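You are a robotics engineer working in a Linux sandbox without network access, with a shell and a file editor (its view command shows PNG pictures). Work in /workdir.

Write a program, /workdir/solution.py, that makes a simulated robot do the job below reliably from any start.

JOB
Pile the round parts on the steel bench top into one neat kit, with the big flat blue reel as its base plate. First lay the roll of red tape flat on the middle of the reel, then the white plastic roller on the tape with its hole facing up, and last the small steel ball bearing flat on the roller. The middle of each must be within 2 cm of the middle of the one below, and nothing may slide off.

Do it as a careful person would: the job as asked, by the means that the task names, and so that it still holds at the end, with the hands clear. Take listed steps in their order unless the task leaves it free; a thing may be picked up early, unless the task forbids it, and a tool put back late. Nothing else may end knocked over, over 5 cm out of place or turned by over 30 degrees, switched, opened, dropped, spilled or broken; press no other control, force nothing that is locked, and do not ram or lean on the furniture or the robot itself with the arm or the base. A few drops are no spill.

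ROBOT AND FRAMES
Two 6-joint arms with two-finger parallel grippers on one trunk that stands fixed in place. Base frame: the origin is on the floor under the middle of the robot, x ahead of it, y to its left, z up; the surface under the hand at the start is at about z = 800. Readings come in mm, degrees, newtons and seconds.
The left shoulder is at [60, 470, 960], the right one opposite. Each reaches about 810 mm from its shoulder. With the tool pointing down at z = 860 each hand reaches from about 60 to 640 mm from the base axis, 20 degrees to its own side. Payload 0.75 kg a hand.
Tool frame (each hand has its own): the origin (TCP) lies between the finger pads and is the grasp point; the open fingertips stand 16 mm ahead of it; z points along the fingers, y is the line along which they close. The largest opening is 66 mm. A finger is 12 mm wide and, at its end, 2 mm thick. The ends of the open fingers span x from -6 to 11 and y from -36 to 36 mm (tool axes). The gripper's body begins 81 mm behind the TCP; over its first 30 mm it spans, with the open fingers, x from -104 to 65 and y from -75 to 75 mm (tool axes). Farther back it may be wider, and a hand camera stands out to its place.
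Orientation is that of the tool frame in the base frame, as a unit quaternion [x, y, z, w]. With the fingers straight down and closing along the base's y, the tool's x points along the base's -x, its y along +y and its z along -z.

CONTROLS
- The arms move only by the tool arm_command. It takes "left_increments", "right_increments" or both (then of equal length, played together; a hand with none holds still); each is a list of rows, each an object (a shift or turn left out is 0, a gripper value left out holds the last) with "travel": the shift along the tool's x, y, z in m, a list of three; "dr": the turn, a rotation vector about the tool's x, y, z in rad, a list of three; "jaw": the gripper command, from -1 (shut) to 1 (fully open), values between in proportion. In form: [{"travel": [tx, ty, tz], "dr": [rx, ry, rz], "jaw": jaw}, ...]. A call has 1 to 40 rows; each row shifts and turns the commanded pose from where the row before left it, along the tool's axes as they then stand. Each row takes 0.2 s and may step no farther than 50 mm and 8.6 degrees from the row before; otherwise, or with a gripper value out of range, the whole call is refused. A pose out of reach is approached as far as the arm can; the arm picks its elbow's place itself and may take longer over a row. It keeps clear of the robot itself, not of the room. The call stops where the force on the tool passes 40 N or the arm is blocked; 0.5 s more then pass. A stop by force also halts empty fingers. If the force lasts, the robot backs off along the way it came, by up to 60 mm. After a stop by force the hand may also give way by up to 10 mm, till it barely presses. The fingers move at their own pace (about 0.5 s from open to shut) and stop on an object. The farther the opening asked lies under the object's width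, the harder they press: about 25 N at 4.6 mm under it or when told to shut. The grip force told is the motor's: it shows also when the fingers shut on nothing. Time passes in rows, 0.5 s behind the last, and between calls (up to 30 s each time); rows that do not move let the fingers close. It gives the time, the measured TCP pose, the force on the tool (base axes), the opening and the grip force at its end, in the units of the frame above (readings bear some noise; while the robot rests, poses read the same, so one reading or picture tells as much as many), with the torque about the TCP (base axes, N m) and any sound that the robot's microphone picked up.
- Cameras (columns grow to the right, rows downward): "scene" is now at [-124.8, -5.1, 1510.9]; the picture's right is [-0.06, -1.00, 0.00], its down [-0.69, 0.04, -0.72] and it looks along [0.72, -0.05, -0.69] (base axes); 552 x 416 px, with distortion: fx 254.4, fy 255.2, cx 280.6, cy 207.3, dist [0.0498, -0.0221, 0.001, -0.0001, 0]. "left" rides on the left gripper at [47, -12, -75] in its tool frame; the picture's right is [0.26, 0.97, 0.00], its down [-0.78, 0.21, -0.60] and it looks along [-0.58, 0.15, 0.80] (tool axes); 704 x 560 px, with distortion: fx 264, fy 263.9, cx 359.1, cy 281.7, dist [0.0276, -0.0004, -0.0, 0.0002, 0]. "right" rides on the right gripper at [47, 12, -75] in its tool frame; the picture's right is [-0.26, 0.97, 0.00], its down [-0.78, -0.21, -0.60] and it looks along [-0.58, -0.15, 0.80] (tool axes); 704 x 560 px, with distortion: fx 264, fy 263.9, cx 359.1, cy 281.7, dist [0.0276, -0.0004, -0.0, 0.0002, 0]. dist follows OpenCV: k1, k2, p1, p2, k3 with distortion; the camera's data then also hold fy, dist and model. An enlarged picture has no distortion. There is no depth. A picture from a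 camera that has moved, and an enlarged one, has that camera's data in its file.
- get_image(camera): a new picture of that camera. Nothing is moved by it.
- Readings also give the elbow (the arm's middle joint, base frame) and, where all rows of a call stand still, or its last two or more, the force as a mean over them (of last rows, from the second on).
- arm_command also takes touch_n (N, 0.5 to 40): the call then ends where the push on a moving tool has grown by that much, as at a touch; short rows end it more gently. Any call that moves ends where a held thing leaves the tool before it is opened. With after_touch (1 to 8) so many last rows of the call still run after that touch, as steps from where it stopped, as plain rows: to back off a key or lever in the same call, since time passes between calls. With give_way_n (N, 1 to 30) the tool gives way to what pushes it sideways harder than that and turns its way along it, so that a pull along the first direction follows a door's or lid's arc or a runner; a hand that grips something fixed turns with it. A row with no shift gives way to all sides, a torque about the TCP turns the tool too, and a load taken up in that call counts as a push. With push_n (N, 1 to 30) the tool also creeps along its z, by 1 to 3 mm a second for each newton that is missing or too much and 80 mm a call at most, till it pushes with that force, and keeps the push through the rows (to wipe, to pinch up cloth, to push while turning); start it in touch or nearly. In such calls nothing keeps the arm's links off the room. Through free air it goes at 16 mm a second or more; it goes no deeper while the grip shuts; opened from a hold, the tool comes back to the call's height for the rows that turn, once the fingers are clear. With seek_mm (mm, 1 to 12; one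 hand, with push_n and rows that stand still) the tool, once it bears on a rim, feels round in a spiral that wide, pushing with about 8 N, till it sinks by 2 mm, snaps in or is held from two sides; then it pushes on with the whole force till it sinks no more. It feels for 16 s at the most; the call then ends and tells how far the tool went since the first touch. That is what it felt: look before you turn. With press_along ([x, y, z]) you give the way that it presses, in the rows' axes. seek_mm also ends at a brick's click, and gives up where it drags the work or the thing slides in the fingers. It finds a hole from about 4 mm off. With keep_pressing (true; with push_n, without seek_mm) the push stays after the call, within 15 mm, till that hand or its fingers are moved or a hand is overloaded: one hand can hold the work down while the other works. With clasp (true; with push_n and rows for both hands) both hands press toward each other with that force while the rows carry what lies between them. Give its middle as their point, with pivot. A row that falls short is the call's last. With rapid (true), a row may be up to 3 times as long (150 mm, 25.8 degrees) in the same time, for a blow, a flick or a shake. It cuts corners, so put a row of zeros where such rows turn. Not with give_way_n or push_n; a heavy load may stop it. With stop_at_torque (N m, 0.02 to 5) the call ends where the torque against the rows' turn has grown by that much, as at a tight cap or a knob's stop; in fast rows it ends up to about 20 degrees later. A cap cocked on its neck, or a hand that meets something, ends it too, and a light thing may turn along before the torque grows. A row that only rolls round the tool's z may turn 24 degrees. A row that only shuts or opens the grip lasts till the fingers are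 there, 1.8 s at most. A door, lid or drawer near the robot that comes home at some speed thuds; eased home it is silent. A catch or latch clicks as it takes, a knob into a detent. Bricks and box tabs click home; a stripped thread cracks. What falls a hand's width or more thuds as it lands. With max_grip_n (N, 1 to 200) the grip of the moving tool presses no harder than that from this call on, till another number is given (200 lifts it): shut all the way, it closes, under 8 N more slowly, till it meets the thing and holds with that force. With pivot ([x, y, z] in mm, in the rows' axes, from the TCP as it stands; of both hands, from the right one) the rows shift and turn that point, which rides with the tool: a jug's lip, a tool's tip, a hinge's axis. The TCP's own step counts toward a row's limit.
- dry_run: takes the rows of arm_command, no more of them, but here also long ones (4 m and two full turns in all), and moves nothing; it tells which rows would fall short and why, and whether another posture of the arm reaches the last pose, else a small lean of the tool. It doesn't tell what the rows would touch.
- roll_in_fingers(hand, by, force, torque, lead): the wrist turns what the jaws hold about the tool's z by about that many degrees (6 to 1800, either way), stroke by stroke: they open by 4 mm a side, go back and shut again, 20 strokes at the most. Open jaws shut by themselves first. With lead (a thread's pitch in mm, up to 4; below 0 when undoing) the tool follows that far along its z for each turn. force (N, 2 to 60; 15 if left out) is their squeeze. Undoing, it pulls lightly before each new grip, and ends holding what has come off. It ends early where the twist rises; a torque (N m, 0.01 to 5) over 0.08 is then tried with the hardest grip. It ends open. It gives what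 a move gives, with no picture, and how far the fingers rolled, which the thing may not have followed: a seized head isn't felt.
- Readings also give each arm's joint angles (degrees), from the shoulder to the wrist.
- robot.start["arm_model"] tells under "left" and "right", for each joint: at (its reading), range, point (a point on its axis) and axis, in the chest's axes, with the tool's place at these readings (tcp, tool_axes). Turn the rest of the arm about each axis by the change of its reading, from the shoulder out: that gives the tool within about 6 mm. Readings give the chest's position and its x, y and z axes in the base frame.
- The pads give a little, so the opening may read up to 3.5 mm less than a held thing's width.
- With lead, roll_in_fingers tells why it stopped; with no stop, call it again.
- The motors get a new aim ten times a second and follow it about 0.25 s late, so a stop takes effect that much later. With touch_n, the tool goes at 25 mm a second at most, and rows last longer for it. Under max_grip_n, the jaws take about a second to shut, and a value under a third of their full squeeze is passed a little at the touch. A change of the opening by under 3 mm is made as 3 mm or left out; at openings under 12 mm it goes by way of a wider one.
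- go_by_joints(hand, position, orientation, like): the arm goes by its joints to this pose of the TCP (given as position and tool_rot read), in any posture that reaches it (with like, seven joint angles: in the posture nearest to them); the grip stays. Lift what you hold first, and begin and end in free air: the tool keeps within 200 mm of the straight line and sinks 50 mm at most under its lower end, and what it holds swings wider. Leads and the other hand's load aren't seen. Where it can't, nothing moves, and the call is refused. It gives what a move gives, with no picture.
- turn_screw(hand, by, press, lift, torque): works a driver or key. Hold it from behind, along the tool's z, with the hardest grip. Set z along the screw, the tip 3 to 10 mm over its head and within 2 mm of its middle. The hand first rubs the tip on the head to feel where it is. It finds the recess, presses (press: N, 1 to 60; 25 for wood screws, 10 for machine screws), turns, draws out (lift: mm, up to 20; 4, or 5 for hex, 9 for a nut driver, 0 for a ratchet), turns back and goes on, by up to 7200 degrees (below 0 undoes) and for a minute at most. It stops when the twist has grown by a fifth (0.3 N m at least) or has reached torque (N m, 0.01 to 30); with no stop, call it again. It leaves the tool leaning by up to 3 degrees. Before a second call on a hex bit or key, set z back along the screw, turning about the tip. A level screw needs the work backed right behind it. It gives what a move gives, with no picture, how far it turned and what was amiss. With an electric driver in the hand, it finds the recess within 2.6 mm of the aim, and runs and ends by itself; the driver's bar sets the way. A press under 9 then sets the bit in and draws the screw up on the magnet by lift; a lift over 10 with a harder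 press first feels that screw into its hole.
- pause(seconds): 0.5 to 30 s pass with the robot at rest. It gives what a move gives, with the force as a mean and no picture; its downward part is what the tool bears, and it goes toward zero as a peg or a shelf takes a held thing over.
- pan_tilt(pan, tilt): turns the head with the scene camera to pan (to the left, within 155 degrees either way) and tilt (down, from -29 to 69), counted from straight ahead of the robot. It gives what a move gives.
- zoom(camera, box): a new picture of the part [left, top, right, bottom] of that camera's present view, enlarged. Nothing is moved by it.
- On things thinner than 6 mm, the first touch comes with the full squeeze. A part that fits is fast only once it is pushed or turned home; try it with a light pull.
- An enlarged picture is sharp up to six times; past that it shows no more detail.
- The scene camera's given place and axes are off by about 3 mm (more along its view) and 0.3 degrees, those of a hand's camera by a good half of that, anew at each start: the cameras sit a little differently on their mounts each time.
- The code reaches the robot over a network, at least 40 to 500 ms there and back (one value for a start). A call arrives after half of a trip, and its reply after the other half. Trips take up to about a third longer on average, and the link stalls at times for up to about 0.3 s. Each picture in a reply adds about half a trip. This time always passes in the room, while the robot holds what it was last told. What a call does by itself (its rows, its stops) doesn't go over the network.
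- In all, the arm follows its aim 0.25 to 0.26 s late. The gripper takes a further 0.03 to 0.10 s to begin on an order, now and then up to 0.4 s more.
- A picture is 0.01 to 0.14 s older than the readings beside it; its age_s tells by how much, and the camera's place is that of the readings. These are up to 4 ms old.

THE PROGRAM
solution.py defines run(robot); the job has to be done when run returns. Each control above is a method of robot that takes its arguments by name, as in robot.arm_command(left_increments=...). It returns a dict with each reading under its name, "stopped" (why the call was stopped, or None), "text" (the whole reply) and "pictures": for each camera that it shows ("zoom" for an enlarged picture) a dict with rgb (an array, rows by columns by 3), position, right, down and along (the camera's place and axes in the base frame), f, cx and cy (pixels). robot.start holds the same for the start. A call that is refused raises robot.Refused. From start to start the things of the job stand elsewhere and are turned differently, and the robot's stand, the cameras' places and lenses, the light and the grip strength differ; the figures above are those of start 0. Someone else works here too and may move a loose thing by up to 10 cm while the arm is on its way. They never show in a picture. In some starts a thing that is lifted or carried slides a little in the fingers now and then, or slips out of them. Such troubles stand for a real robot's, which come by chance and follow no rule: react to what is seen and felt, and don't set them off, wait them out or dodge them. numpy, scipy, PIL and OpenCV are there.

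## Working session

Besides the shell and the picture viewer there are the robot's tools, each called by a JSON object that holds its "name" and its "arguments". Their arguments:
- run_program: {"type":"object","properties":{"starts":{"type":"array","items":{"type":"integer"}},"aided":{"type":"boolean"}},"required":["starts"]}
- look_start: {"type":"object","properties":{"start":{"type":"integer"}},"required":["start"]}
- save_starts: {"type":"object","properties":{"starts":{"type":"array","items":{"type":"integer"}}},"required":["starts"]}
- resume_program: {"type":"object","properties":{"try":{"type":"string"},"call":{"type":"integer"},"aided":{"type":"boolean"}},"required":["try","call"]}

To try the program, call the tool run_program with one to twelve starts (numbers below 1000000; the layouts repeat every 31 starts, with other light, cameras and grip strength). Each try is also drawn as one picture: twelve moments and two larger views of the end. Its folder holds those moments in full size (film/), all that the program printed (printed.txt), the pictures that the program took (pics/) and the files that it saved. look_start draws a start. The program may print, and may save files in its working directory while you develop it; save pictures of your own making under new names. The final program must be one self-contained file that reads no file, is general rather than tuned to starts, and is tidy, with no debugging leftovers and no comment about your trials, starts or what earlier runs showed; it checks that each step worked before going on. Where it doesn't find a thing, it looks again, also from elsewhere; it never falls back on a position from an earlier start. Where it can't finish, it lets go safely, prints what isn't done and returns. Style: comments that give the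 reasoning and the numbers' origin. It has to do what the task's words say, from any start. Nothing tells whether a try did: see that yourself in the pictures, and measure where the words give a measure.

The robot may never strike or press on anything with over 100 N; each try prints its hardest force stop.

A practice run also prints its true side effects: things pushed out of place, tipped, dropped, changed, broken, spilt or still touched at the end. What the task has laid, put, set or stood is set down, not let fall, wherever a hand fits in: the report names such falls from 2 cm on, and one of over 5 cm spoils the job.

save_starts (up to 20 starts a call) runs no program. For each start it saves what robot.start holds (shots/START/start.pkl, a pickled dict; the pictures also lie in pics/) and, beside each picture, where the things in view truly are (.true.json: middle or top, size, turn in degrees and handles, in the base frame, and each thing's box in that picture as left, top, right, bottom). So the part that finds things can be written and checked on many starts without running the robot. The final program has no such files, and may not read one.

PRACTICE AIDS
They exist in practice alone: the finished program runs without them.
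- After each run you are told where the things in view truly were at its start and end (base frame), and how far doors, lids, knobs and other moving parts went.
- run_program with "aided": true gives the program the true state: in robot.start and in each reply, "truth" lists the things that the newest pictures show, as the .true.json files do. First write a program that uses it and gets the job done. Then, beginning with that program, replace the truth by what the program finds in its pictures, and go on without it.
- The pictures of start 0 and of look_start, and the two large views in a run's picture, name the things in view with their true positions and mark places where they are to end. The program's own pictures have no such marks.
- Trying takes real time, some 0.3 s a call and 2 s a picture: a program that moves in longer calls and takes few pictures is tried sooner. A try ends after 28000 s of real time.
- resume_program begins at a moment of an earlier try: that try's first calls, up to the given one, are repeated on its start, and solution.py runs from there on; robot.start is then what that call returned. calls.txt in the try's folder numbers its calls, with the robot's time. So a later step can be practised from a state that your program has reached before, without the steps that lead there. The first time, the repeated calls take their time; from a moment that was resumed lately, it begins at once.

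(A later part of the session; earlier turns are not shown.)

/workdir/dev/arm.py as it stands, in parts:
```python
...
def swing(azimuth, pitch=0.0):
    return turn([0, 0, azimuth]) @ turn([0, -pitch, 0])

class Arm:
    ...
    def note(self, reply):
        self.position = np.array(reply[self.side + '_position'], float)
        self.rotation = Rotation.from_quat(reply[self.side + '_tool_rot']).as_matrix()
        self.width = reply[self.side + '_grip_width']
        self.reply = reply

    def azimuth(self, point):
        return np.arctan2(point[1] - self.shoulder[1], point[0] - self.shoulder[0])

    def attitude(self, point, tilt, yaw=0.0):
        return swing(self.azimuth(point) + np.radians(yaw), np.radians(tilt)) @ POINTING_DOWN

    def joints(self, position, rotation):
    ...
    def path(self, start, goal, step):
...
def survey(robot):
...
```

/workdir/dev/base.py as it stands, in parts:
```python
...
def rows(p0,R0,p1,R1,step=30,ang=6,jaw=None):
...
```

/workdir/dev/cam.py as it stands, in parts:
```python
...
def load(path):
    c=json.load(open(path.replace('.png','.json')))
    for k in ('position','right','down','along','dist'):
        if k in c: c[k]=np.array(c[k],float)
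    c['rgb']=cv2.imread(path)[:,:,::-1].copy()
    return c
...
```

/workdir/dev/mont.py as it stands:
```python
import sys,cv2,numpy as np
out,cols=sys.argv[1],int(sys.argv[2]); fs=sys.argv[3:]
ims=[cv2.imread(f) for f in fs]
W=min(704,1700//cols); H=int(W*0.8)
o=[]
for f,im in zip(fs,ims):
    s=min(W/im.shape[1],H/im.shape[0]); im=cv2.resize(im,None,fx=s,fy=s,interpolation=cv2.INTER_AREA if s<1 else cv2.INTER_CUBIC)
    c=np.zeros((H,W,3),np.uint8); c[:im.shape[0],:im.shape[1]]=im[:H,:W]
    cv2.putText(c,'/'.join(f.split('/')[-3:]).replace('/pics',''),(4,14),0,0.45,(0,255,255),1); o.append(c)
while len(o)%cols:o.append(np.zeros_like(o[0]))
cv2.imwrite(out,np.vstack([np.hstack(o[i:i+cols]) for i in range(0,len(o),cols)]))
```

{"name": "run_program", "arguments": {"starts": [15,35,41]}}

```text
start 15: the program ran to its end; ended at 98 s after 68 calls; force stops 6, the hardest at 40 N; side effects: none; picture: runs/006_start15/film.png
truly, at the start (base frame, mm): insulating tape middle [544.0, -239.0, 809.0], turned 142.0 degrees; component reel middle [614.0, -31.0, 806.0], turned -156.0 degrees; idler roller middle [613.0, 263.0, 815.0], turned -39.0 degrees; ball bearing middle [454.0, -183.0, 806.0], turned 149.0 degrees; open paste jar middle [535.0, 480.0, 833.0], turned -90.0 degrees; viscometer power switch middle [646.0, 480.0, 846.0], turned to 0.0 degrees (shut 0.0, open 90.0)
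truly, at the end (base frame, mm): insulating tape middle [544.0, -239.0, 809.0], turned 142.0 degrees; component reel middle [614.0, -31.0, 806.0], turned -156.0 degrees; idler roller middle [613.0, 263.0, 815.0], turned -39.0 degrees; ball bearing middle [454.0, -183.0, 806.0], turned 149.0 degrees; open paste jar middle [535.0, 480.0, 833.0], turned -90.0 degrees; paste stencil middle [449.0, -745.0, 810.0], turned 90.0 degrees; solder paste jar middle [525.0, 720.0, 836.0], turned -80.0 degrees; viscometer power switch middle [646.0, 480.0, 846.0], turned to 0.0 degrees (shut 0.0, open 90.0); paste spatula middle [370.0, 595.0, 613.0], turned -96.0 degrees; spatulas drawer middle [479.0, 600.0, 633.0], slid to 0.0 (shut 0.0, open 363.0); solder paste jar middle [495.0, 840.0, 836.0], turned -105.0 degrees; solder bar middle [371.0, -390.0, 612.0], turned -88.0 degrees; viscometer spindle middle [740.0, 480.0, 1047.0], turned to 0.0 degrees (shut 0.0, open 360.0); paste stencil middle [750.0, -621.0, 1040.0], turned -90.0 degrees; paste stencil middle [764.0, -622.0, 992.0], turned -90.0 degrees; paste stencil middle [750.0, -622.0, 896.0], turned -90.0 degrees
truly, parts that move: viscometer power switch turns from 0 (shut) to 90 (open) degrees: 0 at the start, 0 to 0 on the way, 0 at the end; spatulas drawer slides from 0 (shut) to 363 (open) mm: 0 at the start, 0 to 0 on the way, 0 at the end; viscometer spindle turns from 0 (shut) to 360 (open) degrees: 0 at the start, 0 to 0 on the way, 0 at the end; bars drawer slides from 0 (shut) to 363 (open) mm: 0 at the start, 0 to 0 on the way, 0 at the end; tension gauge power switch turns from 0 (shut) to 90 (open) degrees: 0 at the start, 0 to 0 on the way, 0 at the end

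r [614. -31. 880.] err [ 1.  -0.2  2.2] ang [ 0.2 -0.3 -0.1] F [34.4 -0.1 -2.8] q [53.1 49.8  0.  32.6] lead [ -27    6    0  265 -108  -15   -9   49]  
r [614. -31. 877.] err [-0.6 -0.1 -0.8] ang [ 0.  -0.3 -0.1] F [ 8.8 -0.7  5.7] q [53.2 50.9  0.  31.6] lead [-27   6 -26 265 -28 -15  -9 -34]  
r [614. -31. 880.] err [-0.9  0.1 -5.1] ang [ 0.1  0.6 -0.2] F [-32.2  -0.8   0.7] q [53.6 50.   0.  33.1] lead [-27   6  15 265 -28 -25  19 -34]  
r [614. -31. 880.] err [-0.3  0.4  2.2] ang [ 0.1  0.1 -0.2] F [15.9 -0.7 -6.8] q [53.  49.8 -0.1 33.2] lead [-27   6  15 247 -41 -25  19   8]  
r [614. -31. 880.] err [0.6 0.1 2.7] ang [ 0.1 -0.3 -0.3] F [11.1 -0.9  5.1] q [53.  50.  -0.1 32.7] lead [-27   6  -1 247 -47 -25  19   4]  
r [614. -31. 880.] err [0.4 0.5 0.8] ang [ 0.2 -0.2 -0.3] F [-10.6  -0.4   2.8] q [53.2 50.  -0.1 32.7] lead [-27   6  -6 247 -45 -25   4   4]  
r [614. -27. 880.] err [-0.7 -0.2 -2.2] ang [ 0.1  0.3 -0.4] F [-32.2  -0.6   0. ] q [54.1 48.4 -0.3 34. ] lead [-27   8   7 247 -45 -25  23   4]  
r [614. -27. 880.] err [-0.5  1.5 -0.1] ang [ 0.1  0.2 -0.1] F [19.3  0.2 -4.6] q [54.  48.3 -0.2 34. ] lead [-27   8   7 244 -45 -25  23  26]  
r [614. -27. 880.] err [-0.   0.1  0.8] ang [ 0.3  0.1 -0.3] F [15.8  0.6 -5.4] q [54.  48.3  0.  33.8] lead [-28   8   7 244 -45 -25  23  60]  
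r [604. -37. 880.] err [ 2.  -0.3  2.5] ang [ 0.3 -0.3 -0.1] F [32.6  0.9 -3. ] q [50.2 55.4  0.1 30.1] lead [ -25    8    7  266 -125  -25   23   92]  
r [604. -37. 880.] err [ 0.  -0.4 -0.2] ang [ 0.3 -0.3 -0.1] F [32.2  0.  -4.3] q [49.9 56.5  0.1 29.3] lead [-25   8   7 257 -90 -25  23  41]  
r [604. -37. 910.] err [-1.5 -0.3 -1.6] ang [ 0.2 -0.4  0. ] F [-3.   0.4 -8.6] q [47.6 55.4  0.5 32.7] lead [ -25    8    7  206  -90  121 -111   41]  
r [604. -37. 910.] err [ 1.  -1.1  6.8] ang [ 0.2 -0.2 -0.3] F [-30.2   0.3  -1.8] q [47.9 53.1  0.1 34.8] lead [-25   8 -12 206 -90  36 -25  41]  
r [604. -37. 910.] err [-0.   0.9 -1.9] ang [ 0.3  0.  -0.1] F [-0.8  0.3  3.6] q [48.2 54.  -0.1 33.9] lead [-25   1  -1 206 -75  36 -25  16]  
r [604. -37. 910.] err [1.1 0.5 3.7] ang [ 0.2  0.1 -0.2] F [-12.3   1.7  -7.4] q [48.2 53.   0.1 34.9] lead [-30   1  -1 217 -75 -59  64  16]  
r [604. -37. 910.] err [-0.7 -0.6 -3.9] ang [ 0.1  0.1 -0.1] F [31.9  0.8 -1.7] q [48.2 54.3  0.2 33.6] lead [-25   1  -1 225 -16 -59  64 -43]  
r [ 330. -510. 1000.] err [1.3 1.  6.3] ang [ 1.  -2.7 -0.3] F [12.6  2.2  2.6] q [-26.5 127.8   1.1  61.1] lead [-46   1  -1  50  42 -59 -90 -43]

start 35: the program ran to its end; ended at 113 s after 71 calls; force stops 0; side effects: none; picture: runs/006_start35/film.png
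truly, at the start (base frame, mm): insulating tape middle [564.0, -187.0, 809.0], turned 27.0 degrees; component reel middle [581.0, -8.0, 806.0], turned 77.0 degrees; idler roller middle [343.0, 162.0, 815.0], turned 19.0 degrees; ball bearing middle [339.0, -303.0, 806.0], turned -18.0 degrees; solder bar middle [373.0, -209.0, 612.0], turned -87.0 degrees; bars drawer middle [479.0, -300.0, 633.0], slid to 0.0 (shut 0.0, open 363.0); solder bar middle [372.0, -390.0, 612.0], turned -88.0 degrees
truly, at the end (base frame, mm): insulating tape middle [564.0, -187.0, 809.0], turned 27.0 degrees; component reel middle [581.0, -8.0, 806.0], turned 77.0 degrees; idler roller middle [343.0, 162.0, 815.0], turned 19.0 degrees; ball bearing middle [339.0, -303.0, 806.0], turned -18.0 degrees; open paste jar middle [424.0, 480.0, 833.0], turned -90.0 degrees; lid middle [414.0, 720.0, 868.0], turned -80.0 degrees; solder paste jar middle [414.0, 720.0, 836.0], turned -80.0 degrees; paste stencil middle [449.0, -745.0, 810.0], turned 90.0 degrees; viscometer power switch middle [646.0, 480.0, 846.0], turned to 0.0 degrees (shut 0.0, open 90.0); solder paste jar middle [384.0, 840.0, 836.0], turned -105.0 degrees; paste spatula middle [369.0, 595.0, 613.0], turned -95.0 degrees; spatulas drawer middle [479.0, 600.0, 633.0], slid to 0.0 (shut 0.0, open 363.0); solder bar middle [372.0, -390.0, 612.0], turned -88.0 degrees; viscometer spindle middle [740.0, 480.0, 1047.0], turned to 0.0 degrees (shut 0.0, open 360.0); paste stencil middle [750.0, -620.0, 1040.0], turned -90.0 degrees
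truly, parts that move: bars drawer slides from 0 (shut) to 363 (open) mm: 0 at the start, 0 to 0 on the way, 0 at the end; spatulas drawer slides from 0 (shut) to 363 (open) mm: 0 at the start, 0 to 0 on the way, 0 at the end; viscometer spindle turns from 0 (shut) to 360 (open) degrees: 0 at the start, 0 to 0 on the way, 0 at the end; viscometer power switch turns from 0 (shut) to 90 (open) degrees: 0 at the start, 0 to 0 on the way, 0 at the end; tension gauge power switch turns from 0 (shut) to 90 (open) degrees: 0 at the start, 0 to 0 on the way, 0 at the end
[614. -31. 880.] err [0.4 1.  4.6] ang [-0.1 -0.4  0.1] F [ 6.5 -0.7 -7.4] q [52.8 49.9 -0.2 33. ] lead [-15  15 -21 216 -61  44 -28  49]  
r [614. -31. 880.] err [0.7 1.1 1.9] ang [0.  0.2 0.1] F [-21.7   1.8   1.2] q [53.4 49.2  0.1 33.7] lead [-24  15  -2 216 -61 -39  58  49]  
r [614. -31. 877.] err [-0.3 -1.2 -0.3] ang [0.1 0.1 0. ] F [10.5  1.3  4.6] q [53.4 50.1  0.3 32.6] lead [-15  15  -2 216 -54 -39  58  50]  
r [614. -31. 877.] err [-0.2  0.7 -1.9] ang [-0.1  0.1 -0. ] F [-30.1  -1.1  -0.3] q [53.6 50.  -0.1 32.6] lead [-15  10  -2 216 -54 -36  58  50]  
r [614. -31. 877.] err [-0.2 -0.1 -1.6] ang [0.4 0.2 0.2] F [12.5  0.2 -5.1] q [53.6 49.9  0.7 32.8] lead [-14  10  -2 232 -54 -36  58  50]  
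r [614. -31. 877.] err [-0.3 -1.2 -1.2] ang [ 0.3  0.3 -0. ] F [31.1  0.5 -4.7] q [53.6 49.9  0.8 32.8] lead [-14  10  -2 247 -70 -36  58  78]  
r [614. -31. 877.] err [-0.1 -1.2 -0.4] ang [0.  0.1 0. ] F [24.  -1.3 -4.2] q [53.5 50.   0.3 32.6] lead [-14  20  -2 253 -80 -36  58  91]  
r [614. -31. 880.] err [ 0.1 -0.8  0. ] ang [ 0.1 -0.3 -0. ] F [ 9.2 -0.4 -7.2] q [53.  50.4  0.2 32.3] lead [-14  26  -2 238 -80   8  -3  91]  
r [614. -27. 880.] err [-1.6  0.4 -0.4] ang [-0.1 -0.1  0.1] F [-29.3  -0.9  -0.6] q [53.5 49.5  0.1 32.9] lead [-14  23 -51 238 -80 115 -68  91]  
r [614. -27. 880.] err [0.6 0.7 0.1] ang [-0.1 -0.1  0.2] F [-30.5  -0.8   0.2] q [54.1 48.3  0.  33.6] lead [-14  23 -38 238 -80  91 -63  91]  
r [604. -37. 880.] err [ 0.6 -0.6  0.2] ang [0.1 0.  0.1] F [32.   0.7 -3.4] q [50.2 55.7  0.2 30.1] lead [  -9   23  -38  253 -114   91  -63  115]  
r [604. -37. 910.] err [0.6 0.3 4.9] ang [ 0.  -0.1  0. ] F [-2.1 -1.2 -9.6] q [48.  53.2  0.1 34.8] lead [  -9   21  -38  238 -114   25   10  115]  
r [604. -37. 910.] err [ 1.2  0.8 -3.5] ang [0.1 0.1 0. ] F [ 5.8 -1.3  6. ] q [48.7 53.4  0.1 34.1] lead [  -9   21   17  238 -157   25   10  109]  
r [604. -37. 910.] err [-1.2  1.7 -5.4] ang [0.2 0.8 0.1] F [28.8  0.5 -5.1] q [48.6 53.7  0.3 34.7] lead [ -23   21   17  282 -172   25   63  109]  
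r [604. -37. 910.] err [-1.5 -1.5 -0.6] ang [-0.1  0.1 -0.2] F [31.7  0.1 -1.6] q [47.8 54.5  0.  33.7] lead [ -11   21   17  253 -113   25   63   92]  
r [604. -37. 910.] err [ 1.7 -0.7  7. ] ang [ 0.1 -0.9  0.2] F [-16.4   0.1   1.6] q [47.8 53.4  0.3 34. ] lead [ -11   27  -22  253 -113    8   32   92]  
r [ 330. -510. 1000.] err [-3.3  0.2  4.1] ang [ 0.6 -1.6  0.1] F [12.3  1.2  1.4] q [-26.6 128.    1.   62.1] lead [-16  27 -22  68 -27   8 -24  92]

start 41: the program ran to its end; ended at 101 s after 68 calls; force stops 0; side effects: none; picture: runs/006_start41/film.png
truly, at the start (base frame, mm): insulating tape middle [366.0, -185.0, 809.0], turned 68.0 degrees; component reel middle [575.0, -10.0, 806.0], turned -149.0 degrees; idler roller middle [490.0, 281.0, 815.0], turned -165.0 degrees; ball bearing middle [334.0, -81.0, 806.0], turned -133.0 degrees; open paste jar middle [460.0, 469.0, 833.0], turned -90.0 degrees
truly, at the end (base frame, mm): insulating tape middle [366.0, -185.0, 809.0], turned 68.0 degrees; component reel middle [575.0, -10.0, 806.0], turned -149.0 degrees; idler roller middle [490.0, 281.0, 815.0], turned -165.0 degrees; ball bearing middle [334.0, -81.0, 806.0], turned -133.0 degrees; open paste jar middle [460.0, 469.0, 833.0], turned -90.0 degrees; lid middle [450.0, 709.0, 868.0], turned -80.0 degrees; solder paste jar middle [450.0, 709.0, 836.0], turned -80.0 degrees; lid middle [420.0, 829.0, 868.0], turned -105.0 degrees; viscometer power switch middle [646.0, 430.0, 846.0], turned to 0.0 degrees (shut 0.0, open 90.0); paste stencil middle [449.0, -795.0, 810.0], turned 90.0 degrees; solder paste jar middle [420.0, 829.0, 836.0], turned -105.0 degrees; paste spatula middle [370.0, 545.0, 613.0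], turned -96.0 degrees; spatulas drawer middle [479.0, 550.0, 633.0], slid to 0.0 (shut 0.0, open 363.0); solder bar middle [371.0, -440.0, 612.0], turned -88.0 degrees; viscometer spindle middle [740.0, 430.0, 1047.0], turned to 0.0 degrees (shut 0.0, open 360.0); bars drawer middle [479.0, -350.0, 633.0], slid to 0.0 (shut 0.0, open 363.0)
truly, parts that move: viscometer power switch turns from 0 (shut) to 90 (open) degrees: 0 at the start, 0 to 0 on the way, 0 at the end; paste mixer start button slides from 0 (shut) to 4 (open) mm: -0 at the start, -0 to -0 on the way, -0 at the end; spatulas drawer slides from 0 (shut) to 363 (open) mm: 0 at the start, 0 to 0 on the way, 0 at the end; viscometer spindle turns from 0 (shut) to 360 (open) degrees: 0 at the start, 0 to 0 on the way, 0 at the end; bars drawer slides from 0 (shut) to 363 (open) mm: 0 at the start, 0 to 0 on the way, 0 at the end; tension gauge power switch turns from 0 (shut) to 90 (open) degrees: 0 at the start, 0 to 0 on the way, 0 at the end
] err [0.  1.  3.8] ang [ 0.3 -0.4 -0.1] F [12.1 -0.9 -8.6] q [52.8 50.2  0.3 32.7] lead [ -15   14  -24  219 -110   32  -10   83]  
r [614. -31. 880.] err [-0.6  0.4  2.2] ang [ 0.3  0.  -0. ] F [-14.1   0.4   3.4] q [52.9 50.1  0.2 33. ] lead [ -18   14  -55  219 -110   50    5   83]  
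r [614. -31. 880.] err [ 0.6 -0.9  0.2] ang [ 0.1 -0.2 -0. ] F [-24.8   0.5   2.9] q [53.3 49.8  0.2 32.8] lead [ -18   14  -50  219 -110   45    5   64]  
r [614. -31. 880.] err [-1.7 -1.1 -3.2] ang [-0.1  0.5  0. ] F [25.2 -0.4 -4.9] q [53.3 50.2  0.  33.1] lead [-18  23 -50 223 -79  45  23  64]  
r [614. -31. 880.] err [1.2 0.3 2. ] ang [-0.  -0.3  0.3] F [ 0.  -0.8 -7.9] q [53.3 49.5  0.4 33. ] lead [-18  20 -50 223 -79  16  23  58]  
r [614. -27. 880.] err [ 0.2  0.7 -2. ] ang [0.1 0.1 0.2] F [-28.9  -1.6   0.3] q [54.2 48.3  0.1 33.5] lead [-18  14 -22 223 -79  -3  30  58]  
r [614. -27. 880.] err [-0.5 -1.  -3.1] ang [0.  0.3 0.2] F [28.4 -0.2 -3.4] q [54.2 48.5  0.4 33.6] lead [-10  14 -22 244 -72  -3  30  57]  
r [614. -27. 880.] err [1.3 0.4 1.5] ang [-0. -0.  0.] F [24.6 -0.8 -6.1] q [54.2 47.8  0.  34. ] lead [-10  11 -22 271 -72 -83  30  57]  
r [614. -27. 880.] err [0.4 1.2 2.8] ang [ 0.3 -0.3  0.1] F [33.7  0.7 -3.1] q [53.7 48.6  0.3 33.5] lead [-10  11 -22 248 -67 -83  30  44]  
r [614. -27. 880.] err [-2.5 -0.7 -3. ] ang [0.1 0.3 0.1] F [-2.  -0.1  2.8] q [53.7 49.5  0.4 33.3] lead [ -4  11 -58 248 -67  28 -16  44]  
r [604. -37. 880.] err [0.  0.4 0. ] ang [ 0.2  0.3 -0.1] F [30.3 -1.  -3.8] q [50.2 55.6  0.3 30.4] lead [  -7   11  -58  261 -105   28  -16   96]  
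r [604. -37. 910.] err [0.  1.  4.4] ang [0.3 0.1 0. ] F [ 8.8  1.1 -6.8] q [47.9 53.3  0.4 34.9] lead [  -7   11  -58  242 -105  -26   66   96]  
r [604. -37. 910.] err [ 0.7  0.9 -4.5] ang [0.3 0.1 0.1] F [4.2 1.  5.9] q [48.6 53.7  0.6 33.9] lead [ -14   11   -7  242 -118  -26   66   69]  
r [604. -37. 910.] err [ 0.5  0.3 -1.7] ang [ 0.4 -0.1  0.2] F [26.9  1.2 -4.2] q [48.3 53.9  0.8 33.8] lead [ -16   11   -7  261 -118  -26   40   69]  
r [604. -37. 910.] err [-1.  -0.1  0.2] ang [ 0.4 -0.1  0.2] F [28.9  0.9 -3.7] q [47.8 54.4  0.8 33.8] lead [ -16   11   -7  231 -118  -26    7   69]  
r [604. -37. 910.] err [-0.6 -1.7  0.7] ang [ 0.1  0.2 -0.1] F [-25.7  -1.4  -0.5] q [48.  54.   0.3 34.3] lead [ -16   11  -18  231 -118  -27   35   69]  
r [ 330. -510. 1000.] err [-3.  -0.8  1.5] ang [ 1.1 -1.1 -0. ] F [12.3  2.3  1.2] q [-26.2 128.1   1.5  62. ] lead [  1  11 -18  94 -26 -27 -26  69]
```

```bash
cd /workdir; head -36 runs/006_start15/printed.txt | sed 's/  */ /g' | cut -c1-330
```

```text
l [ 330. 510. 1000.] err [-0. 0.5 -2.1] ang [-1.1 0.1 0.1] F [13. -1.1 3.9] q [-24.6 127.4 1.5 62.4] lead [-15 4 -70 86 2 25 -25 -8] 
r [ 330. -510. 1000.] err [-0. 0.3 -0.9] ang [ 0.9 -0. 0.2] F [13.2 1. 5.4] q [-24.7 127.3 1.2 62.5] lead [-21 15 -70 71 -7 25 -25 3] 
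r [614. -31. 930.] err [-0.9 0.3 -7.6] ang [0.2 1. 0.1] F [-36.1 -1.6 -3.6] q [58. 29.5 0.1 55.6] lead [-21 12 28 71 -7 -64 67 3] 
r [614. -31. 930.] err [ -0.7 0.9 -11.2] ang [ 0.3 1.1 -0. ] F [23.5 -0.5 1.4] q [58.3 29.6 0.2 55.3] lead [-21 12 28 190 -70 -64 67 58] 
r [614. -31. 930.] err [-0.6 -1.4 -5.5] ang [ 0.2 0.5 -0. ] F [-31.9 -1.4 -4.4] q [57.4 30.3 0.3 54.8] lead [-21 12 28 190 -70 -64 67 58] stopped in row 2 (right hand): the force on the tool passed its limit at 40 N (the readings are from after the stop); the commanded pose is now the measured one 
r [614. -31. 930.] err [-0.5 1.2 -5.5] ang [ 0.3 0.3 -0.2] F [26.9 -0.2 -0.7] q [57.2 30.8 0.1 54.3] lead [-21 3 28 203 -70 0 67 13] 
r [614. -31. 930.] err [1.5 0.5 4.8] ang [ 0.1 -1. -0.2] F [ 5.2 -0. -0.3] q [56.5 30.9 0.1 53.7] lead [-21 3 28 203 -70 0 67 13] stopped in row 2 (right hand): the force on the tool passed its limit at 40 N (the readings are from after the stop); the commanded pose is now the measured one 
r [614. -31. 905.] err [-0.7 1.7 3. ] ang [ 0.3 -0.1 0.3] F [9.7 1.6 3.1] q [56.5 35.5 0.6 49.9] lead [-21 3 -17 203 -34 0 67 16] 
r [614. -31. 905.] err [-0.7 0.2 3.5] ang [ 0.2 -0.3 0.1] F [-26.5 0.2 -1.5] q [56.5 35.5 0.3 49.8] lead [-22 3 -91 203 -34 90 67 16] 
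r [614. -31. 905.] err [ 2.6 -0.4 5.2] ang [ 0.2 -1.2 0.1] F [-25.4 -0.2 0.4] q [56.8 34.9 0.4 49.1] lead [ -22 3 -122 203 -34 98 -26 16] 
r [614. -31. 905.] err [ 1.4 -1. -0.5] ang [ 0.1 -0.3 0.1] F [-26.8 0.5 -1.6] q [57.3 34.6 0.2 49.8] lead [-22 3 -88 203 -34 53 -40 16] 
r [614. -31. 905.] err [-1.7 -0.7 2.8] ang [0.1 0.3 0.1] F [-27.1 -1. -4.8] q [56.6 35.2 0.3 50.6] lead [-22 3 -88 203 -34 53 -40 16] stopped in row 2 (right hand): the force on the tool passed its limit at 40 N (the readings are from after the stop); the commanded pose is now the measured one 
r [614. -31. 880.] err [ 0.9 -1. 1.3] ang [ 0.2 -0.2 -0. ] F [ 7.5 -1.1 4.9] q [58. 37.9 0.3 46. ] lead [-22 10 -81 203 -62 53 -40 14] 
r [614. -31. 880.] err [-1.2 -0.1 -3.1] ang [ 0.2 0.4 -0.1] F [-4.8 -1.6 -7.7] q [57.9 38.5 0.2 46.1] lead [-22 11 -81 208 -27 53 -40 14] 
r [614. -31. 880.] err [ 2.6 0.1 10.7] ang [ 0.2 -1.2 -0. ] F [-10. -0. -7.8] q [57.3 37.8 0.2 45.8] lead [-22 11 -81 150 -27 9 -40 14] 
r [614. -31. 880.] err [0.1 0.6 2. ] ang [ 0.2 -0.3 0.1] F [0.6 0.9 3.5] q [57.5 38.5 0.4 45.7] lead [ -22 11 -117 150 15 9 -77 14] 
r [614. -31. 880.] err [-2.2 -0.3 -7.3] ang [ 0.3 1.4 -0. ] F [-35. 0.2 -0.8] q [58.5 37.9 0.3 47. ] lead [-20 11 -35 150 15 -66 51 14] 
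r [614. -31. 877.] err [ 0.8 -0.4 -1.2] ang [ 0.2 -0. -0. ] F [ 1.7 0.4 -7.8] q [58.4 38. 0.4 45.7] lead [-20 11 -35 186 -30 -66 51 21] 
r [614. -31. 877.] err [ 1.5 -0.5 3.2] ang [ 0.2 -0.4 0. ] F [39.3 -0. -1.8] q [58. 38. 0.3 45.7] lead [-20 11 -35 191 -83 -66 51 29] 
r [614. -31. 877.] err [ 0.6 -1. 2.2] ang [ 0.1 -0.3 0.1] F [-24.4 0.4 -3. ] q [58. 38.2 0.3 45.7] lead [-20 11 -35 191 -83 -66 51 29] stopped in row 2 (right hand): the force on the tool passed its limit at 40 N (the readings are from after the stop); the commanded pose is now the measured one 
r [614. -31. 877.] err [0.3 0.2 0. ] ang [-0.1 -0. -0.1] F [13.9 -0.6 4.6] q [58. 38.5 -0.2 45.5] lead [-20 9 -27 191 -98 -66 55 29] 
r [614. -31. 880.] err [ 0.6 0.6 -1.1] ang [ 0. -0.5 -0.2] F [29.3 0.3 -3.9] q [57.7 38.8 -0.2 45.1] lead [-20 9 -27 174 -98 6 -46 29] 
r [614. -31. 880.] err [-0.3 -0.4 4.2] ang [ 0.1 0.1 -0.1] F [-33.8 1.4 -1.7] q [57.6 37.9 0. 46.6] lead [-17 9 -49 174 -98 -32 23 29] 
r [614. -31. 880.] err [-0.7 -0.7 0.8] ang [ 0.1 0.3 -0.1] F [-2.9 -0.5 3.6] q [57.8 38.1 0.1 46.4] lead [ -17 9 -52 174 -119 -32 23 81] 
r [614. -31. 880.] err [-0.5 -0.8 -3.8] ang [ 0.1 0.2 -0.2] F [14.3 -1.3 4.6] q [57.8 39. 0.1 45.3] lead [-17 16 -52 174 -81 -32 23 45] 
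r [614. -31. 880.] err [-0.2 -0.1 1.2] ang [ 0.1 -0.3 -0.2] F [-18.4 -0.6 -2.8] q [57.4 39.1 -0.2 45.3] lead [-17 16 -52 174 -81 -32 23 45] stopped in row 2 (right hand): the force on the tool passed its limit at 40 N (the readings are from after the stop); the commanded pose is now the measured one 
r [614. -27. 880.] err [-0.6 0.6 -0.3] ang [ 0.1 -0.1 -0.2] F [-35.7 0.1 -1.4] q [58.5 37. -0.1 46.4] lead [-17 11 -85 174 -81 40 -25 45] 
r [604. -37. 880.] err [9.4 1.4 0.9] ang [-0.1 -0.1 0. ] F [-35.7 -0.7 -1.2] q [57. 39.8 -0.3 45.3] lead [-17 11 -85 174 -81 40 -25 45] stopped in row 3 (right hand): the force on the tool passed its limit at 40 N (the readings are from after the stop); the commanded pose is now the measured one 
r [604. -37. 880.] err [-0.5 1.1 -9. ] ang [0.3 0.6 0. ] F [36. 0.6 -3.4] q [54.4 46.4 0.2 41.8] lead [-26 11 -85 255 -90 40 -25 34] 
r [604. -37. 880.] err [-0.8 -0.5 -1.4] ang [ 0.3 0.2 -0. ] F [30.4 1. -3.4] q [53.6 46.6 0.4 41.9] lead [-22 11 -85 252 -65 40 -29 34] 
r [604. -37. 880.] err [0.4 0.5 2.5] ang [ 0. -0.1 -0.3] F [ 3.8 -1.3 -7. ] q [53.6 46. -0.3 42.4] lead [-22 7 -85 252 -65 9 -29 34] 
r [604. -37. 880.] err [-0.5 1. -8.4] ang [-0. 0.4 -0. ] F [-1.9 -0.1 4.2] q [54.3 46.5 -0.1 41.6] lead [-22 7 -17 252 -52 9 -29 -2] 
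r [604. -37. 910.] err [-0.6 0.4 -1. ] ang [ 0.2 0.5 -0.1] F [-5.5 0.9 -8.9] q [52.7 42.5 0.1 47.4] lead [-25 7 -17 279 -52 -42 45 -2] 
r [604. -37. 910.] err [-0.2 -0.5 4.8] ang [ 0.1 0. -0.1] F [38.4 0.9 1.6] q [52.1 42.7 0.1 47.2] lead [ -25 7 -17 259 -107 -42 45 74] 
r [604. -37. 910.] err [-0.2 -0.4 -3.3] ang [ 0.2 0.2 -0.2] F [ 3.2 -0.9 5. ] q [52.6 43.2 0.1 46.4] lead [ -25 10 10 259 -106 -42 45 70] 
r [604. -37. 910.] err [ 0.4 0.3 -0.7] ang [ 0.1 -0.1 -0.1] F [31.8 -0.2 -0.8] q [52.3 43.4 -0.1 46.3] lead [ -25 10 10 268 -106 -42 45 70] 
```

```bash
cd /workdir; cat dev/vis.py dev/arm.py > solution.py; cat >> solution.py <<'EOF'
import pickle
np.set_printoptions(precision=1,suppress=True,linewidth=200)
def run(robot):
    arms=[Arm(robot,s) for s in ('left','right')]
    D=[]
    def plain(a,p,R,step):
        poses=a.path(a.aim,(p,R),step); rows=[]; q,r=a.aim
        for p1,r1 in poses:
            rows.append({'travel': (r.T @ (p1 - q) / 1000).tolist(), 'dr': Rotation.from_matrix(r.T @ r1).as_rotvec().tolist()}); q,r=p1,r1
        before=a.joints(a.position,a.rotation)
        a.note(robot.arm_command(**{a.side+'_increments':rows}))
        a.aim=(a.position,a.rotation) if a.reply['stopped'] else (p,R)
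        D.append(dict(side=a.side,before=before,cmd=a.joints(p,R),got=a.joints(a.position,a.rotation),stop=a.reply['stopped'],step=step,err=(a.position-p)@swing(a.azimuth(p)),j=a.reply[a.side+'_joint angles'],F=a.reply[a.side+'_contact_force']))
    def park(a):
        p=a.shoulder+[270,np.sign(a.shoulder[1])*40,40]; plain(a,p,a.attitude(p,15),22)
    for a in arms: park(a)
    robot.pan_tilt(pan=0,tilt=47)
    survey(robot)
    for a in arms:
        F=swing(-np.sign(a.shoulder[1])*np.radians(42))
        for r,t in ((380,20),(500,20),(600,25),(690,43)):
            p=a.shoulder+F@[r-30,0,-25]; plain(a,p,a.attitude(p,t),22)
            for d in ([30,8,-30],[-30,-8,30],[0,8,-40],[0,-8,40],[25,8,0],[-25,-8,0]):
                p=p+F@d; plain(a,p,a.attitude(p,t),8)
        park(a)
    pickle.dump(D,open('lag.pkl','wb'))
EOF
```

```text
(no output)
```

{"name": "run_program", "arguments": {"starts": [19,24,43,52,60,75]}}

```text
start 19: the program ran to its end; ended at 141 s after 65 calls; force stops 0; side effects: none; picture: runs/007_start19/film.png
truly, at the start (base frame, mm): insulating tape middle [501.0, -414.0, 809.0], turned -33.0 degrees; component reel middle [597.0, -96.0, 806.0], turned -179.0 degrees; idler roller middle [507.0, 129.0, 815.0], turned 38.0 degrees; ball bearing middle [352.0, -373.0, 806.0], turned -123.0 degrees; solder bar middle [371.0, -390.0, 612.0], turned -88.0 degrees; bars drawer middle [479.0, -300.0, 633.0], slid to 0.0 (shut 0.0, open 363.0); solder bar middle [373.0, -209.0, 612.0], turned -87.0 degrees
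truly, at the end (base frame, mm): insulating tape middle [501.0, -414.0, 809.0], turned -33.0 degrees; component reel middle [597.0, -96.0, 806.0], turned -179.0 degrees; idler roller middle [507.0, 129.0, 815.0], turned 38.0 degrees; ball bearing middle [352.0, -373.0, 806.0], turned -123.0 degrees; lid middle [450.0, 634.0, 868.0], turned -80.0 degrees; solder paste jar middle [450.0, 634.0, 836.0], turned -80.0 degrees; open paste jar middle [460.0, 394.0, 833.0], turned -90.0 degrees; lid middle [420.0, 754.0, 868.0], turned -105.0 degrees; solder paste jar middle [420.0, 754.0, 836.0], turned -105.0 degrees; paste stencil middle [449.0, -745.0, 810.0], turned 90.0 degrees; viscometer power switch middle [646.0, 480.0, 846.0], turned to 0.0 degrees (shut 0.0, open 90.0); paste spatula middle [370.0, 595.0, 613.0], turned -96.0 degrees; spatulas drawer middle [479.0, 600.0, 633.0], slid to 0.0 (shut 0.0, open 363.0); solder bar middle [371.0, -390.0, 612.0], turned -88.0 degrees; viscometer spindle middle [740.0, 480.0, 1047.0], turned to 0.0 degrees (shut 0.0, open 360.0); paste stencil middle [750.0, -621.0, 1040.0], turned -90.0 degrees
truly, parts that move: bars drawer slides from 0 (shut) to 363 (open) mm: 0 at the start, 0 to 0 on the way, 0 at the end; spatulas drawer slides from 0 (shut) to 363 (open) mm: 0 at the start, 0 to 0 on the way, 0 at the end; viscometer spindle turns from 0 (shut) to 360 (open) degrees: 0 at the start, 0 to 0 on the way, 0 at the end; viscometer power switch turns from 0 (shut) to 90 (open) degrees: 0 at the start, 0 to 0 on the way, 0 at the end; tension gauge power switch turns from 0 (shut) to 90 (open) degrees: 0 at the start, 0 to 0 on the way, 0 at the end

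start 24: the program ran to its end; ended at 149 s after 65 calls; force stops 0; side effects: none; picture: runs/007_start24/film.png
truly, at the start (base frame, mm): insulating tape middle [630.0, -353.0, 809.0], turned -44.0 degrees; component reel middle [510.0, -97.0, 806.0], turned -126.0 degrees; idler roller middle [403.0, 77.0, 815.0], turned 70.0 degrees; ball bearing middle [318.0, -252.0, 806.0], turned -17.0 degrees; open paste jar middle [460.0, 372.0, 833.0], turned -90.0 degrees; solder bar middle [373.0, -209.0, 612.0], turned -87.0 degrees
truly, at the end (base frame, mm): insulating tape middle [630.0, -353.0, 809.0], turned -44.0 degrees; component reel middle [510.0, -97.0, 806.0], turned -126.0 degrees; idler roller middle [403.0, 77.0, 815.0], turned 70.0 degrees; ball bearing middle [318.0, -252.0, 806.0], turned -17.0 degrees; lid middle [450.0, 612.0, 868.0], turned -80.0 degrees; solder paste jar middle [450.0, 612.0, 836.0], turned -80.0 degrees; open paste jar middle [460.0, 372.0, 833.0], turned -90.0 degrees; lid middle [420.0, 732.0, 868.0], turned -105.0 degrees; solder paste jar middle [420.0, 732.0, 836.0], turned -105.0 degrees; paste stencil middle [449.0, -745.0, 810.0], turned 90.0 degrees; viscometer power switch middle [646.0, 480.0, 846.0], turned to 0.0 degrees (shut 0.0, open 90.0); paste spatula middle [370.0, 595.0, 613.0], turned -96.0 degrees; spatulas drawer middle [479.0, 600.0, 633.0], slid to 0.0 (shut 0.0, open 363.0); solder bar middle [371.0, -390.0, 612.0], turned -88.0 degrees; viscometer spindle middle [740.0, 480.0, 1047.0], turned to 0.0 degrees (shut 0.0, open 360.0); paste stencil middle [750.0, -621.0, 1040.0], turned -90.0 degrees
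truly, parts that move: viscometer power switch turns from 0 (shut) to 90 (open) degrees: 0 at the start, 0 to 0 on the way, 0 at the end; spatulas drawer slides from 0 (shut) to 363 (open) mm: 0 at the start, 0 to 0 on the way, 0 at the end; viscometer spindle turns from 0 (shut) to 360 (open) degrees: 0 at the start, 0 to 0 on the way, 0 at the end; bars drawer slides from 0 (shut) to 363 (open) mm: 0 at the start, 0 to 0 on the way, 0 at the end; tension gauge power switch turns from 0 (shut) to 90 (open) degrees: 0 at the start, 0 to 0 on the way, 0 at the end

start 43: the program ran to its end; ended at 150 s after 65 calls; force stops 0; side effects: none; picture: runs/007_start43/film.png
truly, at the start (base frame, mm): insulating tape middle [624.0, -355.0, 809.0], turned -111.0 degrees; component reel middle [491.0, -144.0, 806.0], turned 0.0 degrees; idler roller middle [501.0, 41.0, 815.0], turned -73.0 degrees; ball bearing middle [323.0, -385.0, 806.0], turned 115.0 degrees; open paste jar middle [460.0, 301.0, 833.0], turned -90.0 degrees; solder bar middle [373.0, -209.0, 612.0], turned -87.0 degrees; solder bar middle [371.0, -390.0, 612.0], turned -88.0 degrees; bars drawer middle [479.0, -300.0, 633.0], slid to 0.0 (shut 0.0, open 363.0)
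truly, at the end (base frame, mm): insulating tape middle [624.0, -355.0, 809.0], turned -111.0 degrees; component reel middle [491.0, -144.0, 806.0], turned 0.0 degrees; idler roller middle [547.0, -4.0, 815.0], turned -72.0 degrees; ball bearing middle [323.0, -385.0, 806.0], turned 115.0 degrees; lid middle [450.0, 541.0, 868.0], turned -80.0 degrees; solder paste jar middle [450.0, 541.0, 836.0], turned -80.0 degrees; lid middle [420.0, 661.0, 868.0], turned -105.0 degrees; solder paste jar middle [420.0, 661.0, 836.0], turned -105.0 degrees; open paste jar middle [460.0, 301.0, 833.0], turned -90.0 degrees; paste stencil middle [449.0, -745.0, 810.0], turned 90.0 degrees; viscometer power switch middle [646.0, 480.0, 846.0], turned to 0.0 degrees (shut 0.0, open 90.0); paste spatula middle [370.0, 595.0, 613.0], turned -96.0 degrees; spatulas drawer middle [479.0, 600.0, 633.0], slid to 0.0 (shut 0.0, open 363.0); solder bar middle [371.0, -390.0, 612.0], turned -88.0 degrees; viscometer spindle middle [740.0, 480.0, 1047.0], turned to 0.0 degrees (shut 0.0, open 360.0); lid middle [450.0, 901.0, 868.0], turned -90.0 degrees
truly, parts that move: bars drawer slides from 0 (shut) to 363 (open) mm: 0 at the start, 0 to 0 on the way, 0 at the end; viscometer power switch turns from 0 (shut) to 90 (open) degrees: 0 at the start, 0 to 0 on the way, 0 at the end; spatulas drawer slides from 0 (shut) to 363 (open) mm: 0 at the start, 0 to 0 on the way, 0 at the end; viscometer spindle turns from 0 (shut) to 360 (open) degrees: 0 at the start, 0 to 0 on the way, 0 at the end; paste mixer start button slides from 0 (shut) to 4 (open) mm: -0 at the start, -0 to -0 on the way, -0 at the end; tension gauge power switch turns from 0 (shut) to 90 (open) degrees: 0 at the start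, 0 to 0 on the way, 0 at the end

start 52: the program ran to its end; ended at 129 s after 65 calls; force stops 0; side effects: none; picture: runs/007_start52/film.png
truly, at the start (base frame, mm): insulating tape middle [456.0, -367.0, 809.0], turned 57.0 degrees; component reel middle [522.0, -148.0, 806.0], turned -150.0 degrees; idler roller middle [461.0, 79.0, 815.0], turned 163.0 degrees; ball bearing middle [376.0, -409.0, 806.0], turned -100.0 degrees; paste stencil middle [750.0, -571.0, 1040.0], turned -90.0 degrees; paste stencil middle [449.0, -695.0, 810.0], turned 90.0 degrees; paste stencil middle [764.0, -571.0, 1136.0], turned -90.0 degrees; paste stencil middle [770.0, -573.0, 1088.0], turned -90.0 degrees; paste stencil middle [764.0, -572.0, 992.0], turned -90.0 degrees; solder bar middle [373.0, -159.0, 612.0], turned -87.0 degrees; paste stencil middle [770.0, -568.0, 944.0], turned -90.0 degrees; paste stencil middle [750.0, -572.0, 896.0], turned -90.0 degrees; open paste jar middle [460.0, 340.0, 833.0], turned -90.0 degrees; paste stencil middle [764.0, -570.0, 848.0], turned -90.0 degrees
truly, at the end (base frame, mm): insulating tape middle [456.0, -367.0, 809.0], turned 57.0 degrees; component reel middle [522.0, -148.0, 806.0], turned -150.0 degrees; idler roller middle [461.0, 79.0, 815.0], turned 163.0 degrees; ball bearing middle [376.0, -409.0, 806.0], turned -100.0 degrees; lid middle [450.0, 580.0, 868.0], turned -80.0 degrees; solder paste jar middle [450.0, 580.0, 836.0], turned -80.0 degrees; lid middle [420.0, 700.0, 868.0], turned -105.0 degrees; solder paste jar middle [420.0, 700.0, 836.0], turned -105.0 degrees; open paste jar middle [460.0, 340.0, 833.0], turned -90.0 degrees; paste stencil middle [449.0, -695.0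, 810.0], turned 90.0 degrees; viscometer power switch middle [646.0, 530.0, 846.0], turned to 0.0 degrees (shut 0.0, open 90.0); paste spatula middle [370.0, 645.0, 613.0], turned -96.0 degrees; viscometer spindle middle [740.0, 530.0, 1047.0], turned to 0.0 degrees (shut 0.0, open 360.0); spatulas drawer middle [479.0, 650.0, 633.0], slid to 0.0 (shut 0.0, open 363.0); solder bar middle [371.0, -340.0, 612.0], turned -88.0 degrees; paste stencil middle [750.0, -571.0, 1040.0], turned -90.0 degrees
truly, parts that move: viscometer power switch turns from 0 (shut) to 90 (open) degrees: 0 at the start, 0 to 0 on the way, 0 at the end; viscometer spindle turns from 0 (shut) to 360 (open) degrees: 0 at the start, 0 to 0 on the way, 0 at the end; spatulas drawer slides from 0 (shut) to 363 (open) mm: 0 at the start, 0 to 0 on the way, 0 at the end; tension gauge power switch turns from 0 (shut) to 90 (open) degrees: 0 at the start, 0 to 0 on the way, 0 at the end; bars drawer slides from 0 (shut) to 363 (open) mm: 0 at the start, 0 to 0 on the way, 0 at the end

start 60: the program ran to its end; ended at 135 s after 65 calls; force stops 0; side effects: none; picture: runs/007_start60/film.png
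truly, at the start (base frame, mm): insulating tape middle [670.0, -271.0, 809.0], turned 143.0 degrees; component reel middle [426.0, -67.0, 806.0], turned -60.0 degrees; idler roller middle [457.0, 131.0, 815.0], turned -114.0 degrees; ball bearing middle [457.0, -353.0, 806.0], turned 68.0 degrees; open paste jar middle [510.0, 412.0, 833.0], turned -90.0 degrees; bars drawer middle [529.0, -300.0, 633.0], slid to 0.0 (shut 0.0, open 363.0); solder bar middle [423.0, -209.0, 612.0], turned -87.0 degrees; solder bar middle [421.0, -390.0, 612.0], turned -88.0 degrees
truly, at the end (base frame, mm): insulating tape middle [670.0, -271.0, 809.0], turned 143.0 degrees; component reel middle [426.0, -67.0, 806.0], turned -60.0 degrees; idler roller middle [457.0, 131.0, 815.0], turned -114.0 degrees; ball bearing middle [457.0, -353.0, 806.0], turned 68.0 degrees; lid middle [500.0, 652.0, 868.0], turned -80.0 degrees; open paste jar middle [510.0, 412.0, 833.0], turned -90.0 degrees; solder paste jar middle [500.0, 652.0, 836.0], turned -80.0 degrees; lid middle [470.0, 772.0, 868.0], turned -105.0 degrees; solder paste jar middle [470.0, 772.0, 836.0], turned -105.0 degrees; paste stencil middle [499.0, -745.0, 810.0], turned 90.0 degrees; viscometer power switch middle [696.0, 480.0, 846.0], turned to 0.0 degrees (shut 0.0, open 90.0); paste spatula middle [420.0, 595.0, 613.0], turned -96.0 degrees; solder bar middle [421.0, -390.0, 612.0], turned -88.0 degrees; spatulas drawer middle [529.0, 600.0, 633.0], slid to 0.0 (shut 0.0, open 363.0)
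truly, parts that move: bars drawer slides from 0 (shut) to 363 (open) mm: 0 at the start, 0 to 0 on the way, 0 at the end; viscometer power switch turns from 0 (shut) to 90 (open) degrees: 0 at the start, 0 to 0 on the way, 0 at the end; spatulas drawer slides from 0 (shut) to 363 (open) mm: 0 at the start, 0 to 0 on the way, 0 at the end; tension gauge power switch turns from 0 (shut) to 90 (open) degrees: 0 at the start, 0 to 0 on the way, 0 at the end

start 75: the program ran to its end; ended at 129 s after 65 calls; force stops 0; side effects: none; picture: runs/007_start75/film.png
truly, at the start (base frame, mm): insulating tape middle [635.0, -346.0, 809.0], turned -152.0 degrees; component reel middle [573.0, -112.0, 806.0], turned 37.0 degrees; idler roller middle [366.0, 108.0, 815.0], turned -83.0 degrees; ball bearing middle [391.0, -205.0, 806.0], turned 20.0 degrees; bars drawer middle [529.0, -300.0, 633.0], slid to 0.0 (shut 0.0, open 363.0); solder bar middle [421.0, -390.0, 612.0], turned -88.0 degrees; solder bar middle [423.0, -209.0, 612.0], turned -87.0 degrees
truly, at the end (base frame, mm): insulating tape middle [635.0, -346.0, 809.0], turned -152.0 degrees; component reel middle [573.0, -112.0, 806.0], turned 37.0 degrees; idler roller middle [366.0, 108.0, 815.0], turned -83.0 degrees; ball bearing middle [391.0, -205.0, 806.0], turned 20.0 degrees; solder paste jar middle [500.0, 640.0, 836.0], turned -80.0 degrees; open paste jar middle [510.0, 400.0, 833.0], turned -90.0 degrees; lid middle [470.0, 760.0, 868.0], turned -105.0 degrees; solder paste jar middle [470.0, 760.0, 836.0], turned -105.0 degrees; paste stencil middle [499.0, -745.0, 810.0], turned 90.0 degrees; paste spatula middle [420.0, 595.0, 613.0], turned -96.0 degrees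; viscometer power switch middle [696.0, 480.0, 846.0], turned to 0.0 degrees (shut 0.0, open 90.0); solder bar middle [421.0, -390.0, 612.0], turned -88.0 degrees; spatulas drawer middle [529.0, 600.0, 633.0], slid to 0.0 (shut 0.0, open 363.0)
truly, parts that move: bars drawer slides from 0 (shut) to 363 (open) mm: 0 at the start, 0 to 0 on the way, 0 at the end; viscometer power switch turns from 0 (shut) to 90 (open) degrees: 0 at the start, 0 to 0 on the way, 0 at the end; spatulas drawer slides from 0 (shut) to 363 (open) mm: 0 at the start, 0 to 0 on the way, 0 at the end; tension gauge power switch turns from 0 (shut) to 90 (open) degrees: 0 at the start, 0 to 0 on the way, 0 at the end
```

```bash
cd /workdir; cat > /tmp/t.py <<'EOF'
import pickle,glob,numpy as np
np.set_printoptions(precision=2,suppress=True,linewidth=200)
rows=[]
for f in sorted(glob.glob('runs/007_*/lag.pkl')):
    for d in pickle.load(open(f,'rb')):
        if d['step']!=8: continue
        q=d['got']; s=np.cumsum(q[1:]); L=np.array([306,300,200])*np.cos(s)
        rows.append((f,d['side'],np.degrees(d['got']-d['before']),np.degrees(d['cmd']-d['got']),L,d['err']))
dq=np.array([r[2] for r in rows]);lag=np.array([r[3] for r in rows]);L=np.array([r[4] for r in rows])
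key=np.array([r[0]+r[1] for r in rows])
for j,arm in ((0,L.sum(1)),(1,L.sum(1)),(2,L[:,1:].sum(1)),(3,L[:,2])):
    for sg in (-1,1):
        m=dq[:,j]*sg>(0.3 if j==0 else 1)
        c=np.polyfit(arm[m],lag[m,j],1); res=lag[m,j]-np.polyval(c,arm[m])
        print(j,sg,m.sum(),'fit',c*[1000,1],'range',arm[m].min().round(),arm[m].max().round(),'mean',lag[m,j].mean().round(2),'sd',res.std().round(2),'per arm',np.array([res[key[m]==k].mean() for k in sorted(set(key))]))
for sg in (-1,1):
    m=dq[:,1]*sg>1
    for lo in (340,460,560,650):
        k=m&(L.sum(1)>lo)&(L.sum(1)<lo+70); print(sg,lo,lag[k,1].mean().round(2),lag[k,1].std().round(2))
E=np.array([r[5] for r in rows]).reshape(12,4,6,3); print(E.mean(0)); print(E.std(0).mean(0))
EOF
python3 /tmp/t.py; ls runs/007_start19/pics; cat runs/007_start19/pics/*zoom.json;  python3 dev/mont.py /tmp/a.png 3 $(ls runs/007_start{19,24,52,75}/pics/*zoom.png)
```

```text
0 -1 139 fit [-0.21  0.06] range 345.0 661.0 mean -0.05 sd 0.07 per arm [ 0.01 -0.    0.02 -0.05  0.03 -0.   -0.05  0.09  0.03 -0.08  0.   -0.02]
0 1 138 fit [-0.13  0.3 ] range 351.0 691.0 mean 0.23 sd 0.07 per arm [ 0.01 -0.07  0.04 -0.02  0.01 -0.03  0.03  0.04  0.04 -0.03 -0.   -0.03]
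1 -1 118 fit [ 1.65 -1.53] range 351.0 691.0 mean -0.68 sd 0.32 per arm [ 0.04  0.41 -0.51  0.22 -0.24  0.37 -0.2   0.36 -0.33  0.18 -0.25  0.  ]
1 1 120 fit [ 4.83 -0.93] range 345.0 661.0 mean 1.44 sd 0.3 per arm [-0.22  0.43 -0.36  0.33 -0.31  0.37 -0.33  0.21 -0.28  0.11 -0.07  0.1 ]
2 -1 144 fit [-4.09  1.01] range 313.0 422.0 mean -0.47 sd 0.25 per arm [ 0.13 -0.16  0.2  -0.18  0.25 -0.26  0.12 -0.06  0.05 -0.09  0.16 -0.16]
2 1 144 fit [-3.45  1.79] range 316.0 433.0 mean 0.52 sd 0.28 per arm [-0.24 -0.02  0.27 -0.3   0.2  -0.19  0.23 -0.03  0.09  0.01  0.05 -0.06]
3 -1 120 fit [ 4.79 -0.49] range 61.0 138.0 mean -0.06 sd 0.27 per arm [ 0.15  0.16 -0.02  0.18 -0.22  0.17 -0.27  0.03 -0.12  0.01 -0.07  0.01]
3 1 120 fit [3.96 0.07] range 63.0 139.0 mean 0.42 sd 0.26 per arm [-0.11  0.07 -0.18  0.11 -0.08  0.17 -0.25  0.17  0.11 -0.   -0.17  0.17]
-1 340 -0.9 0.28
-1 460 -0.78 0.32
-1 560 -0.54 0.36
-1 650 -0.37 0.32
1 340 0.76 0.28
1 460 1.32 0.33
1 560 1.86 0.3
1 650 2.23 0.32
[[[ -3.94  -1.51   2.13]
  [  1.86   0.15  -3.02]
  [  1.99  -1.8    6.77]
  [ -3.31   0.24  -7.72]
  [ -2.97  -1.57   2.3 ]
  [  0.92   0.09  -3.23]]

 [[ -3.6   -2.03   2.49]
  [  1.38   0.25  -8.96]
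  [  1.72  -1.97   7.81]
  [ -3.31   0.29 -13.97]
  [ -2.76  -2.19   2.82]
  [  0.5    0.09  -8.93]]

 [[ -2.07  -2.12   2.05]
  [  1.11   0.83 -15.26]
  [  1.58  -2.24   7.62]
  [ -3.36   0.43 -20.91]
  [ -1.75  -2.45   2.69]
  [  0.05   0.94 -15.36]]

 [[ -0.91  -2.62   1.76]
  [ -0.09   1.23 -21.85]
  [  1.57  -2.65   7.14]
  [ -3.03   1.15 -27.01]
  [ -1.47  -2.59   2.05]
  [ -0.04   1.02 -21.56]]]
[[0.66 0.59 2.38]
 [0.7  0.7  2.02]
 [0.43 0.58 2.09]
 [0.68 0.62 2.13]
 [0.58 0.45 2.25]
 [0.56 0.55 1.96]]
000_left.json
000_left.png
000_right.json
000_right.png
000_scene.json
000_scene.png
006_scene.json
006_scene.png
007_zoom.json
007_zoom.png
008_zoom.json
008_zoom.png
009_zoom.json
009_zoom.png
{"position": [-127.3, 0.1, 1506.2], "right": [0.0007, -1.0, 0.0], "down": [-0.7313, -0.0005, -0.6821], "along": [0.6821, 0.0005, -0.7313], "f": 900.3, "cx": 643.2, "cy": 193.8, "age_s": 0.045}{"position": [-127.3, 0.1, 1506.2], "right": [0.0007, -1.0, 0.0], "down": [-0.7313, -0.0005, -0.6821], "along": [0.6821, 0.0005, -0.7313], "f": 891.5, "cx": 274.5, "cy": 193.9, "age_s": 0.046}{"position": [-127.3, 0.1, 1506.2], "right": [0.0007, -1.0, 0.0], "down": [-0.7313, -0.0005, -0.6821], "along": [0.6821, 0.0005, -0.7313], "f": 899.7, "cx": -92.3, "cy": 193.7, "age_s": 0.024}
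```

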